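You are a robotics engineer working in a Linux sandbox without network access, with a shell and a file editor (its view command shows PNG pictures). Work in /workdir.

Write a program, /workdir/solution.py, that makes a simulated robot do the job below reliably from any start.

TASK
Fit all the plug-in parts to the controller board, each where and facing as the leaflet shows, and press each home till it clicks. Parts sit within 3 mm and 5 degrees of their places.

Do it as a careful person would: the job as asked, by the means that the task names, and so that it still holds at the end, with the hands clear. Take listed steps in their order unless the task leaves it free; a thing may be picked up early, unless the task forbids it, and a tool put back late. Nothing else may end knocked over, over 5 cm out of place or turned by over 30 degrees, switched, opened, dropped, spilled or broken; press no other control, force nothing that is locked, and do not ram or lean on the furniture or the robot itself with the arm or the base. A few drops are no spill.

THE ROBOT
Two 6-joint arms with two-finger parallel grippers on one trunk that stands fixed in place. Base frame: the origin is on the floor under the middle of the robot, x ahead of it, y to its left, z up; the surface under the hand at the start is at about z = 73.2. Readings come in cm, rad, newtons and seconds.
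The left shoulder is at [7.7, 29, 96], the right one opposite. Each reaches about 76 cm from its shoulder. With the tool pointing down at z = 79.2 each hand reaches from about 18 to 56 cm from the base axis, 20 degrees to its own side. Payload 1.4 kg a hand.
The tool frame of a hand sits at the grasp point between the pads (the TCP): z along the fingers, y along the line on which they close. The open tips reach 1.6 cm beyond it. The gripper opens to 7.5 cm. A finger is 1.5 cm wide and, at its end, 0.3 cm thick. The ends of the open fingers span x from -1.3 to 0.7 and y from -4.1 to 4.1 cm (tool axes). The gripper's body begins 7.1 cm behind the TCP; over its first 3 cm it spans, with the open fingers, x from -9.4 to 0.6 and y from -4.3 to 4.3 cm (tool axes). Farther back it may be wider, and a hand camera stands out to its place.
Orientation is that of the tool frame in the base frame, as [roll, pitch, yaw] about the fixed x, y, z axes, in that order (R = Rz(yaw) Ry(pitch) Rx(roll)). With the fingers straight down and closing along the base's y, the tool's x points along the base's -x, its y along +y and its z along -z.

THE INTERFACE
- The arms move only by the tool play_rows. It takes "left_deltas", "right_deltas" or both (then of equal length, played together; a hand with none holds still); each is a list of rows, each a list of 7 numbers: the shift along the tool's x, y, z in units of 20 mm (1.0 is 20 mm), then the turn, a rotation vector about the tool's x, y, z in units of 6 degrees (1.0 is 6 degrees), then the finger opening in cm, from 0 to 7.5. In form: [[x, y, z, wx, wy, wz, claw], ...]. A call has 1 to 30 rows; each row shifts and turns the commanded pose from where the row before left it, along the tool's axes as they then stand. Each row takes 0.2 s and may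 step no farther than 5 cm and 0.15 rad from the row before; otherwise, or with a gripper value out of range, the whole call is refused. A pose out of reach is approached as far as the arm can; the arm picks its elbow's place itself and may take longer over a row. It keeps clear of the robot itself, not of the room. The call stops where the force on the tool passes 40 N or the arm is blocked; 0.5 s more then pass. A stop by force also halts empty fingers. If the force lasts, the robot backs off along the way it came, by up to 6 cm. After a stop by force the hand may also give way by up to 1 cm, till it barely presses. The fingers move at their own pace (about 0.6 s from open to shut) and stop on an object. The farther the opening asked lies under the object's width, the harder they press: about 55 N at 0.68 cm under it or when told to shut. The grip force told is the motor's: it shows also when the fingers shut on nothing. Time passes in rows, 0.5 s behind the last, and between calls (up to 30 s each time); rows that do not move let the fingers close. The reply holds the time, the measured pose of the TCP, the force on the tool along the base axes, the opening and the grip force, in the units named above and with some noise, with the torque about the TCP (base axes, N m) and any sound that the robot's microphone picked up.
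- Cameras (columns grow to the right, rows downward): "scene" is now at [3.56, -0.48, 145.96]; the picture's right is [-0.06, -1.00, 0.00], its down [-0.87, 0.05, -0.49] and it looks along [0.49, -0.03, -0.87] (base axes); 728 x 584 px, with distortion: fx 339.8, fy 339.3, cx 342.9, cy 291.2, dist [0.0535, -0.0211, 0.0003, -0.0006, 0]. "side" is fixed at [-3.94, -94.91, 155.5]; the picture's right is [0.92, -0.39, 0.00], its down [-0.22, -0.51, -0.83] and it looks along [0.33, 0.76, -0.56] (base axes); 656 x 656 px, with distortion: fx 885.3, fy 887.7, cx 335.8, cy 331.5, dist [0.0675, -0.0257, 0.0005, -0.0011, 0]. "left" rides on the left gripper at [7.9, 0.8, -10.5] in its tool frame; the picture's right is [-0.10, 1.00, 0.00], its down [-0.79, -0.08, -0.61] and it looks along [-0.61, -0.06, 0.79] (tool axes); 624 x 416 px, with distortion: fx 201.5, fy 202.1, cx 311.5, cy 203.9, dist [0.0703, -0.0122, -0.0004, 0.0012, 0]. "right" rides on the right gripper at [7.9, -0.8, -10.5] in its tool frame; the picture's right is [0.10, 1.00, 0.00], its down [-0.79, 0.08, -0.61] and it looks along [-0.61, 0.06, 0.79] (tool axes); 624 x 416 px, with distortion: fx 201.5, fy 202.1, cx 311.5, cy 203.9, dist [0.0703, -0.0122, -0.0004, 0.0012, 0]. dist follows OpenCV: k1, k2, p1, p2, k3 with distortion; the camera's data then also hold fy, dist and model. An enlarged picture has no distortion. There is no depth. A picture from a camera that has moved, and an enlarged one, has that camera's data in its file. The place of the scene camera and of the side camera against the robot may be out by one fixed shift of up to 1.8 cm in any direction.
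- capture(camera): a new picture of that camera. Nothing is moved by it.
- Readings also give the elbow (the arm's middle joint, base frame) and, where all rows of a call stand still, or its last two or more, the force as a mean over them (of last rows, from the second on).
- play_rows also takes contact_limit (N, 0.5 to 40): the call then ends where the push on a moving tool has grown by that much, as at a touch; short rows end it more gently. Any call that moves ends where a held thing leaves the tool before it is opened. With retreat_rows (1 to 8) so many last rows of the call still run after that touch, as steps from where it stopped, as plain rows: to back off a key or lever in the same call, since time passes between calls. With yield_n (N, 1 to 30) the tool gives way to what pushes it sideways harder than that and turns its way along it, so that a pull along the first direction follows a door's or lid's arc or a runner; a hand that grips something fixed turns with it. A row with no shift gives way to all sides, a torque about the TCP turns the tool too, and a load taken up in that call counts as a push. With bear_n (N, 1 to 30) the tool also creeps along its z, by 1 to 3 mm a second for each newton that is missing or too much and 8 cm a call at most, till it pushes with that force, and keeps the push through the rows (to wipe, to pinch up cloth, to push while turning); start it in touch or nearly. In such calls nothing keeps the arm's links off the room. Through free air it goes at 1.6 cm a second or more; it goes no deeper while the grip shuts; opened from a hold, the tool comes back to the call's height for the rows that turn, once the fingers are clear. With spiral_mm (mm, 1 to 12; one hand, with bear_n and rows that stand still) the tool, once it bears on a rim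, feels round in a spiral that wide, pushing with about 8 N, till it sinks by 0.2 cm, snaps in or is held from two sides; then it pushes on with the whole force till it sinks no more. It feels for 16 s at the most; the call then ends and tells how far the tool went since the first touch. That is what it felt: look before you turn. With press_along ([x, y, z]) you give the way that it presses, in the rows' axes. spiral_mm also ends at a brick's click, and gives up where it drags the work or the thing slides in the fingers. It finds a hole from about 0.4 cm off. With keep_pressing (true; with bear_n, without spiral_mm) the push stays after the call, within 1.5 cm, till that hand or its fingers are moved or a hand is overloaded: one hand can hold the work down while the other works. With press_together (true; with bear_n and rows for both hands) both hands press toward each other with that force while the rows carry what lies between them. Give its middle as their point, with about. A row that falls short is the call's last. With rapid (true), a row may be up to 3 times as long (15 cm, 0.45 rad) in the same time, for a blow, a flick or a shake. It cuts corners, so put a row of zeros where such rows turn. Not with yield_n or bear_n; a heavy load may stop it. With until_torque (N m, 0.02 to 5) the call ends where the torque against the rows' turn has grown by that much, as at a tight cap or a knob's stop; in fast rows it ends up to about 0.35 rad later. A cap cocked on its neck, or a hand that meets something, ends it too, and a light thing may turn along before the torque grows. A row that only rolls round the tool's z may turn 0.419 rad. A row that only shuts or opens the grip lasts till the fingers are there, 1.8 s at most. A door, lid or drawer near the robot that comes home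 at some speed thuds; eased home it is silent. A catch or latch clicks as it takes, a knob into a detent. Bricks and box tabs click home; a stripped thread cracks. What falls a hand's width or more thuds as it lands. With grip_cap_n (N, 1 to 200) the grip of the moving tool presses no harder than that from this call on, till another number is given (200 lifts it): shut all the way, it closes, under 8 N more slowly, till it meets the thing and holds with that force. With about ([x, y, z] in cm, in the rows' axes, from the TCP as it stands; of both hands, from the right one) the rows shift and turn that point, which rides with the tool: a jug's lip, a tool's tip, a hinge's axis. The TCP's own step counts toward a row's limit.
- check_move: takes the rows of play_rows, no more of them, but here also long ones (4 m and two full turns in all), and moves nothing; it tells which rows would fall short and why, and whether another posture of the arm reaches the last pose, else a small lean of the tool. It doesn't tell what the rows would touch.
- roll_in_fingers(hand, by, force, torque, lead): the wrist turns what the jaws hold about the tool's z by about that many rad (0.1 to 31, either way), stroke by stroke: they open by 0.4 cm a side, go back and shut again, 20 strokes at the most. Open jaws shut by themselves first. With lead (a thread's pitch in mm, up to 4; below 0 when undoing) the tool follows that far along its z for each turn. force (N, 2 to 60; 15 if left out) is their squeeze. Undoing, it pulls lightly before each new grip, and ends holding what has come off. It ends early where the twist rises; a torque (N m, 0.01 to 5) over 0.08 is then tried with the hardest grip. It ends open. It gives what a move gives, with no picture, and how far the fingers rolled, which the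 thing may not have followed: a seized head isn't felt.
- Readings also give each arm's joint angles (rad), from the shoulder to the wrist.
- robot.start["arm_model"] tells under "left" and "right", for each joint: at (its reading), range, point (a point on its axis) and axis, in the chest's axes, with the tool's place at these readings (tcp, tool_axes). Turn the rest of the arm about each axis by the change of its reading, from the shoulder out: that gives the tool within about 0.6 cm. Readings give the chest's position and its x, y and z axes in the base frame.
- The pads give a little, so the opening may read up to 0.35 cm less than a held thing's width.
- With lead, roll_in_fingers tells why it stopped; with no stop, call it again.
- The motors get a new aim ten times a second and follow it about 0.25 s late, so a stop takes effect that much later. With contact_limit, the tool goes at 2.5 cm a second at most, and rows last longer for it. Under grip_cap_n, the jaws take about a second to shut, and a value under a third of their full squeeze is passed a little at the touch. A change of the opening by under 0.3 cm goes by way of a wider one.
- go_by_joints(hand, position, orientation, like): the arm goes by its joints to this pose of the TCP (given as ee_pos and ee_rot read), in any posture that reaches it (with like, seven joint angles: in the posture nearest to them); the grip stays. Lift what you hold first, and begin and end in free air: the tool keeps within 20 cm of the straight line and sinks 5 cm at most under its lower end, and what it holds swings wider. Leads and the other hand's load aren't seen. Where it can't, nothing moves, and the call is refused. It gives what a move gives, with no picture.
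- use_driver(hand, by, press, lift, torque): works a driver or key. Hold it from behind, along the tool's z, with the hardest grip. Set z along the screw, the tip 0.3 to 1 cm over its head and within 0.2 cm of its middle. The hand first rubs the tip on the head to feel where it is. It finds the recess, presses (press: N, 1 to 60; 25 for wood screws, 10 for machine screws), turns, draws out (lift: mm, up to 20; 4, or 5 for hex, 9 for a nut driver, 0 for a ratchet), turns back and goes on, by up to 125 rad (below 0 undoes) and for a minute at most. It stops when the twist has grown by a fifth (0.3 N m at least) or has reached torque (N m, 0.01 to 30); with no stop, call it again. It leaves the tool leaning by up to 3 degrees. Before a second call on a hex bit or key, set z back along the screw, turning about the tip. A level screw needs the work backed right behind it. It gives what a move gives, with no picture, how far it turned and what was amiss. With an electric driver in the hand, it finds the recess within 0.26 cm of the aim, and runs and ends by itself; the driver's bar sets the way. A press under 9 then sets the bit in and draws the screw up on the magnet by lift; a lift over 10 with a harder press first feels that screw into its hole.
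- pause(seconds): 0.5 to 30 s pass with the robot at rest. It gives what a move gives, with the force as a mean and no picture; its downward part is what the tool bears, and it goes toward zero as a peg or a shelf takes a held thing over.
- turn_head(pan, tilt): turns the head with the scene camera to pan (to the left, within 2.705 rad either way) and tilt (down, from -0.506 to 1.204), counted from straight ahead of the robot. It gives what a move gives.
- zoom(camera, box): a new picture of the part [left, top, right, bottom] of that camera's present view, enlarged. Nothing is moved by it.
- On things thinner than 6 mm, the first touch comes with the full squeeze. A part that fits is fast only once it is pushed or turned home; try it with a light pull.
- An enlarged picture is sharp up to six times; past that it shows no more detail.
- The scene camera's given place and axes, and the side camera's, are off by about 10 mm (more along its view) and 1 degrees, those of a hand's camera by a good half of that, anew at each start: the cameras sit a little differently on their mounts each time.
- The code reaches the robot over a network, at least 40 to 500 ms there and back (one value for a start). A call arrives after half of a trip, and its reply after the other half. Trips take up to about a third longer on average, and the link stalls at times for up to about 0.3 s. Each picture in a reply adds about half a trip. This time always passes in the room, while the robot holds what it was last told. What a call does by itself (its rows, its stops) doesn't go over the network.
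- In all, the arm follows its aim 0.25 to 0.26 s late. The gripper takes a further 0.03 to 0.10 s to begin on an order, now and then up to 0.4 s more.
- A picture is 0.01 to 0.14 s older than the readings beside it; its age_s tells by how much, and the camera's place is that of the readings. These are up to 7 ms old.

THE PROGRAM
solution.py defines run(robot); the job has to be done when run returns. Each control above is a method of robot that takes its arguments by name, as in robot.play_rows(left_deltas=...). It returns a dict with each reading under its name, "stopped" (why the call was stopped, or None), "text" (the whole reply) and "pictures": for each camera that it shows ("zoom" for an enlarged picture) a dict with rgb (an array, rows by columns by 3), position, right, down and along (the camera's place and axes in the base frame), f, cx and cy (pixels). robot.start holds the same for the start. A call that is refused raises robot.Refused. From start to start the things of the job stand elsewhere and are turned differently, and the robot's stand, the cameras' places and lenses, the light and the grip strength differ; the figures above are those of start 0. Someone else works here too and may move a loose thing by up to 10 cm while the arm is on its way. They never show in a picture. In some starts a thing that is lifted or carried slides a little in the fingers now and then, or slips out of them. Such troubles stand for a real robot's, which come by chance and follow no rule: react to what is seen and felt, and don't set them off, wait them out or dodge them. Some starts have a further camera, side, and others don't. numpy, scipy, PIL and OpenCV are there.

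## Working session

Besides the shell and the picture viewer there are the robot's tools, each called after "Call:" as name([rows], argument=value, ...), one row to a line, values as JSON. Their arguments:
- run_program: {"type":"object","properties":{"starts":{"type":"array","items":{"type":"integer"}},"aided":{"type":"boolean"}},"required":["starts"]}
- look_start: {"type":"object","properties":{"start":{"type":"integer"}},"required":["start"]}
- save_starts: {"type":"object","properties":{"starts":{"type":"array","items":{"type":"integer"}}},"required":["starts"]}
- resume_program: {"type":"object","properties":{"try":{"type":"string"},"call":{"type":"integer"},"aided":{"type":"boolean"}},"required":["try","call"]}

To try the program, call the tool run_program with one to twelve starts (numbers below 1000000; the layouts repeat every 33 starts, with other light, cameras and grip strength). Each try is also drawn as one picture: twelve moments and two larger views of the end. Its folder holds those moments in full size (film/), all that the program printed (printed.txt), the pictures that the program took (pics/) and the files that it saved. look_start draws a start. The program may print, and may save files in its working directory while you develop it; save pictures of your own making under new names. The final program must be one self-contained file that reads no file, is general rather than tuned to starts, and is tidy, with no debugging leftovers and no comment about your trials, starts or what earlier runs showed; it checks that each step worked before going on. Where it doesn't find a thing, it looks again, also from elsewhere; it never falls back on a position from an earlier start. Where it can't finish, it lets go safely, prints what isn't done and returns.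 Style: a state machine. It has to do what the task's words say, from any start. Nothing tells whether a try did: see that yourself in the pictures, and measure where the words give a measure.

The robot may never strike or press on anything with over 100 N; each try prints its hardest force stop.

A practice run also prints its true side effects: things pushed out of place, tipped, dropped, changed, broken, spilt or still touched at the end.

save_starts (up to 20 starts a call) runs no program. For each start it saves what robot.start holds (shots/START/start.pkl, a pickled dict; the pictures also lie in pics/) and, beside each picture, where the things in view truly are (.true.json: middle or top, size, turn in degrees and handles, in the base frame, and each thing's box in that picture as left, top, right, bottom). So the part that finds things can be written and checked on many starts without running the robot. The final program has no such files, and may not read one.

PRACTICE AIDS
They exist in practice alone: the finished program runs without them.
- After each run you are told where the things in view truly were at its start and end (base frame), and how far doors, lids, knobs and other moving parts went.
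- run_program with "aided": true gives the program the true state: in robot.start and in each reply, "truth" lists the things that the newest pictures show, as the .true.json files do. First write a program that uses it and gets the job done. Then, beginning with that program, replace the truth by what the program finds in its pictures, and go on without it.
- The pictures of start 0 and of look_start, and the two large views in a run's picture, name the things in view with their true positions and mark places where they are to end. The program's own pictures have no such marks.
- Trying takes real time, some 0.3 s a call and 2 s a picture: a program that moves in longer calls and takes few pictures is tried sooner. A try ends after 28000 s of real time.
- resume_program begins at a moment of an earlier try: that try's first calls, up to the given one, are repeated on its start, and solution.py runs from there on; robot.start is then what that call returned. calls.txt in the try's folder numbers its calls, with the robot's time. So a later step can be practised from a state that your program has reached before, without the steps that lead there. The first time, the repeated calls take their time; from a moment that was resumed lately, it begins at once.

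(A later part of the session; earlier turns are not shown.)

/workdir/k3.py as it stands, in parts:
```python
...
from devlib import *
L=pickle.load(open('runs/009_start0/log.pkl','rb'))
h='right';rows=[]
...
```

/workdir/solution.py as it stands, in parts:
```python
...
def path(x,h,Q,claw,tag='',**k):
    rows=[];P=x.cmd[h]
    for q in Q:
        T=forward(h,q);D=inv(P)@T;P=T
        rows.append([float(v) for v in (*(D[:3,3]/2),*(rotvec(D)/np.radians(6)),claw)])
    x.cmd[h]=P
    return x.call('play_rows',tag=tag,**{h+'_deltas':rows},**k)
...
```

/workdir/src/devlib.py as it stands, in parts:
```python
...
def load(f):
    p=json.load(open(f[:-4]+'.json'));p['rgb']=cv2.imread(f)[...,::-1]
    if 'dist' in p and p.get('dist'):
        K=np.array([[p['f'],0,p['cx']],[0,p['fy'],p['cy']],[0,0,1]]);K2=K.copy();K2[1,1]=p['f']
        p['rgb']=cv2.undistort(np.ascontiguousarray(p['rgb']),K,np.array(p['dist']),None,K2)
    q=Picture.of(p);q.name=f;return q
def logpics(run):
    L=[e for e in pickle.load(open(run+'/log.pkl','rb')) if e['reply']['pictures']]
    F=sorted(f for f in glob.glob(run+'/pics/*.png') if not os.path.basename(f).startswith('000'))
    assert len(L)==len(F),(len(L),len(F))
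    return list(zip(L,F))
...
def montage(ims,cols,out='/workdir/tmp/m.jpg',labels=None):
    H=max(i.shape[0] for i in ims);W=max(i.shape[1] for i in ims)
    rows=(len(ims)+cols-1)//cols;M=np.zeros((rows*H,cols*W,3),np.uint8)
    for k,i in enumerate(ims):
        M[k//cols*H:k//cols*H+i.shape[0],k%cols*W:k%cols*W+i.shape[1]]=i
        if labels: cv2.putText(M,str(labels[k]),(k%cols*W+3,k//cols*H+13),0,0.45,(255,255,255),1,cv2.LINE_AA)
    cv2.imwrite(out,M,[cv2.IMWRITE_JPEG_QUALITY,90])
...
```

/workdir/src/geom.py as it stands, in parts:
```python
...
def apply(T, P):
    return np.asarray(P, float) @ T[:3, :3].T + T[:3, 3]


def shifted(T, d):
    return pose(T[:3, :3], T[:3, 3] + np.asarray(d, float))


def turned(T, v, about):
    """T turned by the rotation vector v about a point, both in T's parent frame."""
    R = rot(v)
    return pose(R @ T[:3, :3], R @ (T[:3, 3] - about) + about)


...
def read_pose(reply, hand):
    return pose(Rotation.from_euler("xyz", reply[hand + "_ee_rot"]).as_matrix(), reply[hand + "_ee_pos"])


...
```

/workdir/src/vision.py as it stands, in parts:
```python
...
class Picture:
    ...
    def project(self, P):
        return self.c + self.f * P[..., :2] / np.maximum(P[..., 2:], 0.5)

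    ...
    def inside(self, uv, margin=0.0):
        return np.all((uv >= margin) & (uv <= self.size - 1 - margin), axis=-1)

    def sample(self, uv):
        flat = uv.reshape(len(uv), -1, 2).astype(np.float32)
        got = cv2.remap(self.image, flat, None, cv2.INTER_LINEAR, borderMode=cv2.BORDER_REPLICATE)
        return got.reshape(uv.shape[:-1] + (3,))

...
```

```bash
cd /workdir; cat runs/011_start0/printed.txt | grep -v -e elbow -e '^right' | tail -62
```

```text
b [-3.1  8.1  5.2  1.8 -0.3  2.8] [-3.   2.1 -2.8]
c [-0.5  5.8 14.9  1.3  1.2  1.4] [-6.2  3.1 -3.7]
c [-2.3  6.1  6.5  9.2  0.3 -0.4] [-4.8  2.9 -2.1]
c [-10.9  10.9   5.3   1.7  -2.7  -9. ] [-2.5  4.2 -3.4]
c [-5.7  5.9  6.5  2.3  1.1 -3.8] [-2.8  3.3 -2.4]
c [-5.7  8.1 13.4 -4.5  0.6  1. ] [-4.1  3.6 -4.3]
c [-7.9  9.7 10.3 -2.5  0.1 -2.2] [-3.4  4.  -4.1]
c [-2.5  9.  13.4 -7.7  0.9 -1.9] [-3.9  2.7 -4.7]
c [-4.1  1.5 11.   1.3 -1.1 -1.7] [-4.   2.9 -2. ]
c [-10.5   5.8   8.7   5.1   1.7  -7.1] [-3.6  5.3 -2.5]
c [-6.   9.4  9.4 -1.2  1.7 -3.3] [-3.5  3.7 -3.9]
down 76.25 [30.36, 18.04, 76.98] [0.87, 0.06, 2.28] [  5.  24.   5. -16.  -3.   3.]
down 76.0 [30.36, 18.03, 76.69] [0.6, -0.14, 2.12] [  4.  25.   2. -11.  -3.   2.]
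down 75.75 [30.39, 18.02, 76.44] [0.24, -0.45, 1.89] [  4.  24.   4. -12.  -3.   2.]
down 75.5 [30.39, 18.01, 76.17] [0.79, -0.09, 1.95] [  4.  22.   5. -14.  -3.   2.]
down 75.25 [30.37, 18.03, 75.82] [0.37, -0.27, 2.09] [  5.  19.   4. -11.  -3.   3.]
down 75.0 [30.46, 18.02, 75.66] [0.56, 0.37, 1.91] [  5.  21.   7. -13.  -3.   3.]
down 74.75 [30.43, 17.97, 75.37] [0.29, 0.15, 1.95] [  3.  20.   7. -13.  -3.   3.]
down 74.5 [30.46, 17.94, 75.17] [0.65, 0.19, 1.91] [  3.  20.   9. -15.  -3.   3.]
down 74.25 [30.49, 17.93, 74.97] [0.61, 0.22, 2.02] [  3.  22.   9. -17.  -3.   3.]
down 74.0 [30.39, 18.01, 74.7] [0.83, -0.08, 3.44] [  4.  24.   4. -14.  -3.   2.]
down 73.75 [30.38, 17.99, 74.68] [1.22, 0.38, 7.43] [  3.  32.   5. -23.  -3.   1.]
down 73.5 [30.38, 17.99, 74.66] [0.36, 0.47, 9.98] [  3.  39.   5. -31.  -3.   1.]
down 73.25 [30.38, 17.99, 74.65] [-0.12, 0.66, 11.6] [  3.  47.   6. -39.  -3.   1.]
down 73.0 [30.4, 18.05, 74.6] [-0.84, 0.84, 13.32] [  6.  54.   6. -46.  -3.   2.]
F 5 None [30.44, 18.1, 74.67] [-0.62, -0.29, 8.55] [0.0, -0.12, 0.01] [  0.  16.   7. -20.   5.  -0.] [-1. -2. -2.  4.  2. -1.]
F 10 None [30.45, 18.15, 74.64] [0.0, -0.51, 9.16] [0.04, -0.07, -0.01] [  0.  31.  14. -39.  10.  -0.] [-3. -1. -1.  2.  2. -2.]
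F 15 None [30.43, 18.14, 74.6] [-0.1, 0.04, 13.34] [0.0, -0.02, -0.01] [  0.  47.  22. -59.  15.  -0.] [-1.  0. -1.  1.  4. -0.]
F 20 None [30.43, 18.15, 74.57] [0.99, -0.46, 18.08] [-0.02, -0.06, -0.02] [  0.  63.  29. -78.  20.  -0.] [-1.  1. -0.  0.  4. -0.]
F 25 None [30.41, 18.15, 74.53] [0.98, -0.42, 23.06] [-0.01, -0.02, -0.03] [  0.  79.  36. -98.  26.  -0.] [-1.  2.  1. -2.  4. -1.]
F 30 None [30.18, 18.18, 74.44] [1.48, -0.47, 27.6] [-0.01, 0.02, -0.03] [   0.   94.   43. -117.   31.   -0.] [ 2.  3.  6. -2.  5.  2.]
F 20 None [30.41, 18.09, 74.58] [1.9, -1.03, 20.41] [0.04, -0.01, 0.02] [  0.  63.  29. -78.  20.  -0.] [ 1.  1. -1.  1.  4. -1.]
F 10 None [30.43, 18.1, 74.64] [0.18, -0.93, 12.19] [-0.03, -0.13, 0.02] [  0.  31.  14. -39.  10.  -0.] [-1. -1. -1.  2.  2. -2.]
F 0 None [30.42, 18.1, 74.73] [0.88, -0.56, 4.95] [0.03, -0.08, 0.01] [0. 0. 0. 0. 0. 0.] [-1. -4. -1.  5.  1. -1.]
t: 108.0
left_ee_pos: [30.49, 17.93, 74.56]
left_ee_rot: [3.14, 0.009, 2.969]
left_force: [-1.9, 1.8, 22.4]
left_mean force: [-0.6, 1.18, 12.63]
left_wrist_torque: [-0.05, -0.17, 0.02]
left_gripper_width: 0.02
left_grasp_force: 42.7
left_joint angles: [0.421, 0.552, 0.0, 2.166, 0.415, 1.574, 0.246]
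t: 109.1
left_ee_pos: [30.49, 17.93, 74.56]
left_ee_rot: [3.14, 0.009, 2.969]
left_force: [-3.1, 2.3, 22.1]
left_mean force: [-2.28, 1.71, 22.67]
left_wrist_torque: [-0.02, -0.19, 0.0]
left_gripper_width: 0.02
left_grasp_force: 42.6
left_joint angles: [0.421, 0.552, 0.0, 2.166, 0.415, 1.574, 0.246]

t: 110.9
left_ee_pos: [30.01, 18.14, 76.32]
left_ee_rot: [3.136, -0.008, 2.967]
left_force: [1.8, -0.6, -2.1]
left_mean force: [1.28, -0.36, -2.15]
left_wrist_torque: [-0.03, -0.05, 0.0]
left_gripper_width: 0.02
left_grasp_force: 42.6
left_joint angles: [0.421, 0.496, 0.0, 2.164, 0.49, 1.573, 0.246] [30. 18. 81.]
```

```bash
cd /workdir; head -23 runs/011_start0/printed.txt; cat runs/011_start0/calls.txt | sed -n 5,18p
```

```text
[ 0.    0.02  0.02 -0.04  0.    0.  ]
a [-2.4  5.2 14.1 -7.2 -1.4 -2.4] [-3.9  2.3 -3.8]
a [-7.3  4.4  6.7  1.6  1.6 -5.4] [-2.3  3.7 -2.1]
a [-9.1  9.1  6.4 -1.5 -1.8 -9.2] [-2.1  3.7 -3.3]
a [-3.3 14.8 -4.   4.7 -0.2 -1.4] [-1.1  1.5 -2.8]
a [1.3 5.5 8.5 0.7 0.5 1.1] [-4.   1.5 -2.7]
a [-0.2  0.9  8.2  1.3  0.1 -1.5] [-3.3  1.6 -1.5]
a [-5.4  7.3  5.4 -0.2 -2.8 -2.9] [-2.4  2.2 -2.6]
a [-0.1  5.3 12.  -4.2 -2.   0.5] [-4.2  1.5 -3.3]
a [ 0.9  5.  16.3 -4.5  0.2 -0.4] [-5.6  2.3 -4. ]
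a [-2.6  5.6  4.   5.1 -0.5 -2. ] [-3.   2.1 -1.8]
b [-6.4  5.6  6.5  1.4 -4.  -4.5] [-2.8  2.6 -2.3]
b [-2.   3.3  7.8  2.9 -1.9 -2.1] [-3.7  2.  -1.9]
b [-1.1  9.7  5.1  2.2  1.5  1.8] [-3.3  2.  -3.1]
b [-0.5 10.9  4.1  4.6 -0.2 -1.6] [-3.8  1.9 -3.1]
b [ 1.  11.   7.1  0.4  2.9  8.1] [-4.   1.7 -3.8]
b [-6.7  7.4  6.7  1.6 -1.8 -2.6] [-3.   3.1 -2.8]
b [-2.5  1.  10.5  1.  -1.2 -0.2] [-3.9  2.2 -1.9]
b [-1.2  4.5 10.   2.8  3.6 -0.9] [-4.4  3.  -2.6]
b [-2.3  0.2 10.6  1.9  2.2  1.5] [-3.8  2.7 -1.7]
b [-3.1  8.1  5.2  1.8 -0.3  2.8] [-3.   2.1 -2.8]
c [-0.5  5.8 14.9  1.3  1.2  1.4] [-6.2  3.1 -3.7]
c [-2.3  6.1  6.5  9.2  0.3 -0.4] [-4.8  2.9 -2.1]
5 8.8 s play_rows
6 10.7 s play_rows
7 12.7 s play_rows
8 14.7 s play_rows
9 16.6 s play_rows
10 18.6 s play_rows
11 20.5 s play_rows
12 22.5 s play_rows
13 24.4 s play_rows
14 26.4 s play_rows
15 28.8 s play_rows
16 31.1 s play_rows
17 33.5 s play_rows
18 35.9 s play_rows
```

```bash
cd /workdir; cat > f1.py <<'E'
import sys;sys.path.insert(0,'src')
from devlib import *
from scipy.optimize import least_squares
LP=[(e,load(f)) for e,f in logpics('runs/009_start0') if e['tag']=='own']
ZI=np.array([1.6,1.45,1.2,.6,0,-.7,-1.5,-2.3,-3.1]);XI=np.array([-.45,-.7,-.9,-1.32,-1.8,-2.48,-3.28,-4.1,-5.0])
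ZO=np.array([1.6,1.45,1.2,0,-1.0,-1.5,-2.5,-3.5]);TO=np.array([.2,.3,.32,.45,.58,.72,1.15,1.62])
def line(XI,TO):
    inner=np.c_[XI,0*XI,ZI][::-1];outer=np.c_[.45+.03*(1.6-ZO),TO,ZO]
    return np.vstack([inner,[[XI[0],TO[0],1.6]],outer[1:]])
data=[]
for e,p in LP[:4]:
    im=p.image;m=(im.max(2)<105)&(im.max(2)-im.min(2)<26)
    m=cv2.morphologyEx(m.astype(np.uint8),cv2.MORPH_OPEN,np.ones((5,5)))
    cs=cv2.findContours(m,cv2.RETR_EXTERNAL,cv2.CHAIN_APPROX_NONE)[0]
    g=np.sqrt((cv2.Sobel(im,cv2.CV_32F,1,0)**2+cv2.Sobel(im,cv2.CV_32F,0,1)**2).sum(2))
    M=inv(read_pose(e['last'],'left'))@p.T;data.append((p,M,e['last']['left_gripper_width']))
print(data[0][1],[d[2] for d in data])
def cam(x,M): return turned(shifted(M,x[3:6]),x[:3],M[:3,3])
def pts(x,M,w,p,s):
    L=line(XI+x[6:15],TO+x[15:23]);L=L*[1,s,1]+[0,s*(w/2+x[23]),0]
    P=np.vstack([a+(b-a)*t for a,b in zip(L[:-1],L[1:]) for t in(.2,.5,.8)]);D=np.repeat(L[1:]-L[:-1],3,0)
    V=inv(cam(x,M));uv=p.project(apply(V,P));t=p.project(apply(V,P+.01*D))-uv;t/=np.linalg.norm(t,axis=1)[:,None]
    return uv,t[:,::-1]*[1,-1]*s
x=np.zeros(24)
for reach in(30,20,12,8,5,3,3):
    F=[]
    for p,M,w in data:
        for s in(-1,1):
            uv,n=pts(x,M,w,p,s);st=np.arange(-reach-2,reach+2.1,.5);c=p.sample(uv[:,None]+st[:,None]*n[:,None])
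            sl=np.linalg.norm(c[:,4:]-c[:,:-4],axis=2);dark=lambda c:(c.max(2)<110)&(c.max(2)-c.min(2)<30)
            sl=sl*(c[:,4:].sum(2)<c[:,:-4].sum(2))*np.roll(dark(c),-5,1)[:,2:-2]
            k=sl.argmax(1);F.append((uv+st[2:-2][k][:,None]*n,n,(sl.max(1)>25)&p.inside(uv,5)))
    def res(x):
        r=[];i=0
        for p,M,w in data:
            for s in(-1,1):
                uv,_=pts(x,M,w,p,s);f,n,ok=F[i];i+=1;r.append(((f-uv)*n).sum(1)[ok])
        return np.r_[np.concatenate(r),x/np.r_[[.01]*3,[.5]*3,[.03 if reach<15 else .002]*9,[.1 if reach<15 else .002]*8,.01]]
    r=least_squares(res,x,loss='cauchy',f_scale=reach/4);x=r.x;print(reach,np.median(np.abs(r.fun)),len(r.fun))
print(np.degrees(x[:3]),x[3:6],x[23]);print(line(XI+x[6:15],TO+x[15:23]))
ims=[]
for p,M,w in data[::2]:
    im=cv2.resize(p.rgb[...,::-1],None,fx=1.4,fy=1.4)
    for s in(-1,1):
        for q in (pts(x,M,w,p,s)[0]+.5)*1.4-.5: cv2.circle(im,(int(q[0]),int(q[1])),1,(0,255,255),-1)
    ims.append(im[:400])
montage(ims,2)
E
python3 f1.py
```

```text
[[ -0.099  -0.787  -0.609   7.971]
 [  0.995  -0.078  -0.061   0.732]
 [  0.001  -0.612   0.791 -10.475]
 [  0.      0.      0.      1.   ]] [7.48, 5.03, 2.97, 1.51]
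30 5.227125630176388 109
20 3.5816447191805603 92
12 1.6051658305045926 77
8 0.6947931014910725 65
5 0.6295939465414437 57
3 0.4285610968148541 55
3 0.24363132836751505 51
[ 0.489  0.018 -0.483] [-1.364 -0.45   0.682] -0.3229397618327936
[[-5.    -0.    -3.1  ]
 [-4.1   -0.    -2.3  ]
 [-3.28  -0.    -1.5  ]
 [-2.48  -0.    -0.7  ]
 [-1.801 -0.     0.   ]
 [-1.318 -0.     0.6  ]
 [-0.9   -0.     1.2  ]
 [-0.701 -0.     1.45 ]
 [-0.45  -0.     1.6  ]
 [-0.45   0.2    1.6  ]
 [ 0.455  0.3    1.45 ]
 [ 0.462  0.32   1.2  ]
 [ 0.498  0.61   0.   ]
 [ 0.528  0.414 -1.   ]
 [ 0.543  0.728 -1.5  ]
 [ 0.573  1.068 -2.5  ]
 [ 0.603  1.764 -3.5  ]]
```

```bash
cd /workdir; sed -i 's/return uv,t\[:,::-1\]\*\[1,-1\]\*s/return uv,-t[:,::-1]*[1,-1]*s/' f1.py; python3 f1.py
```

```text
[[ -0.099  -0.787  -0.609   7.971]
 [  0.995  -0.078  -0.061   0.732]
 [  0.001  -0.612   0.791 -10.475]
 [  0.      0.      0.      1.   ]] [7.48, 5.03, 2.97, 1.51]
30 1.9986500319118528 358
20 1.5739980977148766 367
12 0.9800085852835685 372
8 0.7944301369783646 375
5 0.66234403055944 363
3 0.681631705910835 354
3 0.6391619145660172 354
[-0.308 -2.208 -0.443] [ 0.484  0.275 -0.593] 0.024921384471089367
[[-3.668 -0.    -3.1  ]
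 [-3.194 -0.    -2.3  ]
 [-2.732 -0.    -1.5  ]
 [-2.305 -0.    -0.7  ]
 [-1.81  -0.     0.   ]
 [-1.323 -0.     0.6  ]
 [-0.896 -0.     1.2  ]
 [-0.694 -0.     1.45 ]
 [-0.272 -0.     1.6  ]
 [-0.272  0.036  1.6  ]
 [ 0.455 -0.006  1.45 ]
 [ 0.462  0.282  1.2  ]
 [ 0.498  0.484  0.   ]
 [ 0.528  0.662 -1.   ]
 [ 0.543  0.763 -1.5  ]
 [ 0.573  1.183 -2.5  ]
 [ 0.603  1.594 -3.5  ]]
```

View /workdir/tmp/m.jpg

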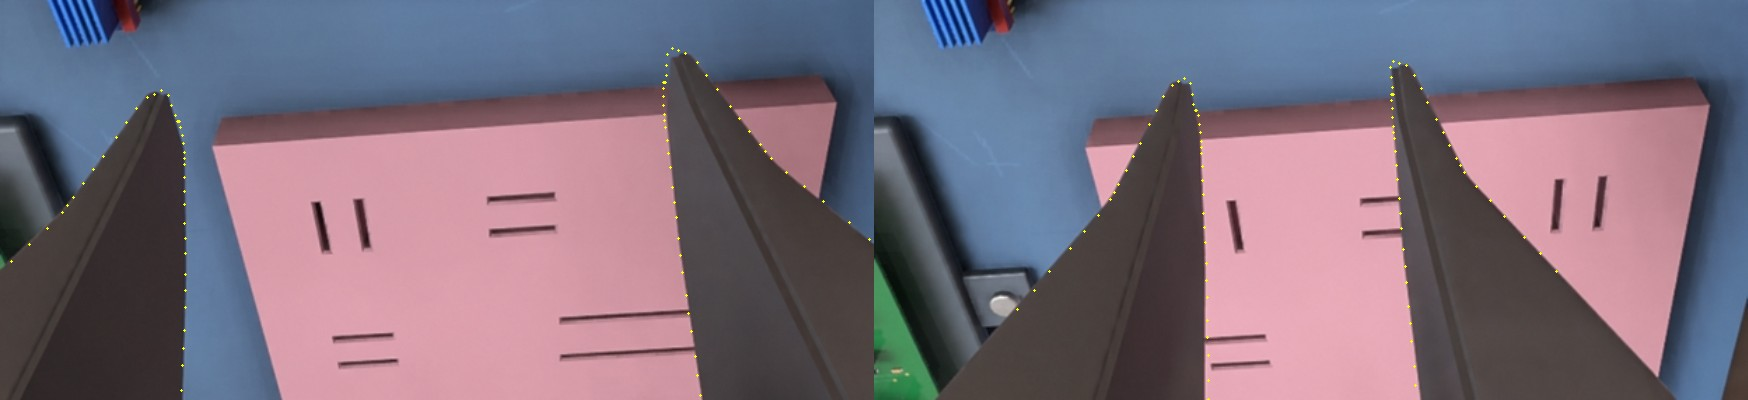

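```bash
cd /workdir; cat > f1.py <<'E'
import sys;sys.path.insert(0,'src')
from devlib import *
from scipy.optimize import least_squares
LP=[(e,load(f)) for e,f in logpics('runs/009_start0') if e['tag']=='own']
L0=np.array([(-2.4,0,-.7),(-1.8,0,0),(-1.3,0,.6),(-.72,0,1.45),(-.5,0.03,1.6),(-.45,.2,1.6),(.3,.3,1.45),(.45,.33,1.1),(.5,.46,0),(.54,.66,-1.35),(.6,1.6,-3.5)])
S=np.array([(.2,.002,.002),(.1,.002,.002),(.1,.002,.002),(.1,.002,.02),(.1,.03,.002),(.1,.1,.002),(.3,.1,.05),(.01,.1,.05),(.01,.1,.002),(.01,.1,.2),(.01,.2,.002)])
data=[(p,inv(read_pose(e['last'],'left'))@p.T,e['last']['left_gripper_width']) for e,p in LP[:4]]
def cam(x,M): return turned(shifted(M,x[3:6]),x[:3],M[:3,3])
def pts(x,M,w,p,s):
    L=L0+x[7:].reshape(-1,3);L=L*[1,s,1]+[0,s*(w/2+x[6]),0]
    P=np.vstack([a+(b-a)*t for a,b in zip(L[:-1],L[1:]) for t in(.15,.38,.62,.85)]);D=np.repeat(L[1:]-L[:-1],4,0)
    V=inv(cam(x,M));uv=p.project(apply(V,P));t=p.project(apply(V,P+.01*D))-uv;t/=np.linalg.norm(t,axis=1)[:,None]
    return uv,-t[:,::-1]*[1,-1]*s
x=np.zeros(7+L0.size)
for reach in(30,20,14,12,10,8,8,8,5,3,3):
    F=[]
    for p,M,w in data:
        for s in(-1,1):
            uv,n=pts(x,M,w,p,s);st=np.arange(-reach-2,reach+2.1,.25);c=p.sample(uv[:,None]+st[:,None]*n[:,None])
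            sl=np.linalg.norm(c[:,8:]-c[:,:-8],axis=2);dark=lambda c:(c.max(2)<110)&(c.max(2)-c.min(2)<30)
            sl=sl*(c[:,8:].sum(2)<c[:,:-8].sum(2))*np.roll(dark(c),-10,1)[:,4:-4]
            k=sl.argmax(1);F.append((uv+st[4:-4][k][:,None]*n,n,(sl.max(1)>25)&p.inside(uv,5)))
    def res(x):
        r=[];i=0
        for p,M,w in data:
            for s in(-1,1):
                uv,_=pts(x,M,w,p,s);f,n,ok=F[i];i+=1;r.append(((f-uv)*n).sum(1)[ok])
        r=np.concatenate(r);r=r/np.sqrt(1+np.abs(r)/(reach/2))
        return np.r_[r,x/np.r_[[.004]*3,[.5]*3,.01,S.ravel()*(1 if reach<11 else .02)]]
    r=least_squares(res,x);x=r.x;print(reach,np.median(np.abs(r.fun)),len(r.fun))
print(np.degrees(x[:3]),x[3:7]);print((L0+x[7:].reshape(-1,3)).round(2).tolist())
ims=[]
for p,M,w in data[::3]:
    for s in(-1,1):
        uv=pts(x,M,w,p,s)[0];lo=(uv[16]-[45,15]).astype(int)
        im=cv2.resize(p.rgb[lo[1]:lo[1]+100,lo[0]:lo[0]+90,::-1],None,fx=4,fy=4,interpolation=cv2.INTER_CUBIC)
        for q in (uv-lo+.5)*4-.5: cv2.circle(im,(int(q[0]),int(q[1])),1,(0,255,255),-1)
        ims.append(im)
montage(ims,4)
E
python3 f1.py
```

```text
30 1.3903310704386016 315
20 1.20979571506557 331
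14 1.1045230747754782 328
12 1.096346660471065 330
10 0.6199543138841467 329
8 0.7334063797525648 339
8 0.6195998456242189 340
8 0.7044910344491625 341
5 0.6073329180180344 339
3 0.5628747827906665 335
3 0.5569794523069004 311
[-0.19  -0.285 -0.703] [ 0.096  0.249 -0.832  0.005]
[[-2.32, 0.0, -0.7], [-1.82, -0.0, 0.0], [-1.3, -0.0, 0.6], [-0.61, 0.0, 1.44], [-0.45, 0.06, 1.6], [-0.48, 0.06, 1.6], [0.37, 0.02, 1.43], [0.46, 0.27, 1.31], [0.49, 0.48, -0.0], [0.53, 0.73, -1.52], [0.6, 1.51, -3.5]]
```

View /workdir/tmp/m.jpg

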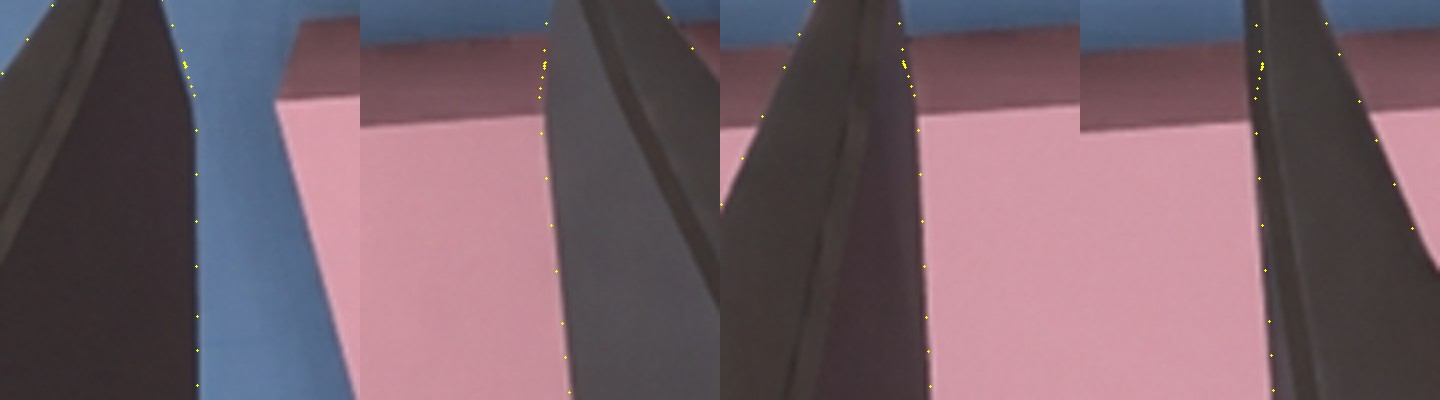

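```bash
cd /workdir; python3 - <<'E'
s=open('f1.py').read()
import re
s=re.sub(r"L0=np.array.*\n","L0=np.array([(-2.4,0,-.7),(-1.8,0,0),(-1.3,0,.6),(-.63,0,1.58),(.35,0.,1.6),(.4,.06,1.6),(.4,.2,1.58),(.45,.29,1.35),(.5,.46,0),(.54,.66,-1.35),(.6,1.6,-3.5)])\n",s)
s=re.sub(r"S=np.array.*\n","S=np.array([(.2,.002,.002),(.1,.002,.002),(.1,.002,.002),(.1,.002,.005),(.1,.002,.002),(.002,.05,.002),(.002,.05,.03),(.002,.1,.05),(.002,.1,.002),(.002,.1,.2),(.002,.2,.002)])\n",s)
s=s.replace("uv[16]-[45,15]","uv[20]-[45,12]")
open('f1.py','w').write(s)
E
python3 f1.py | tail -3
```

```text
3 0.434434711623229 344
[-0.152 -0.327 -0.767] [ 0.119  0.247 -0.664  0.008]
[[-2.41, 0.0, -0.7], [-1.94, -0.0, 0.0], [-1.43, -0.0, 0.6], [-0.61, 0.0, 1.58], [0.32, 0.0, 1.6], [0.4, 0.13, 1.6], [0.4, 0.24, 1.62], [0.45, 0.3, 1.39], [0.5, 0.51, 0.0], [0.54, 0.74, -1.38], [0.6, 1.59, -3.5]]
```

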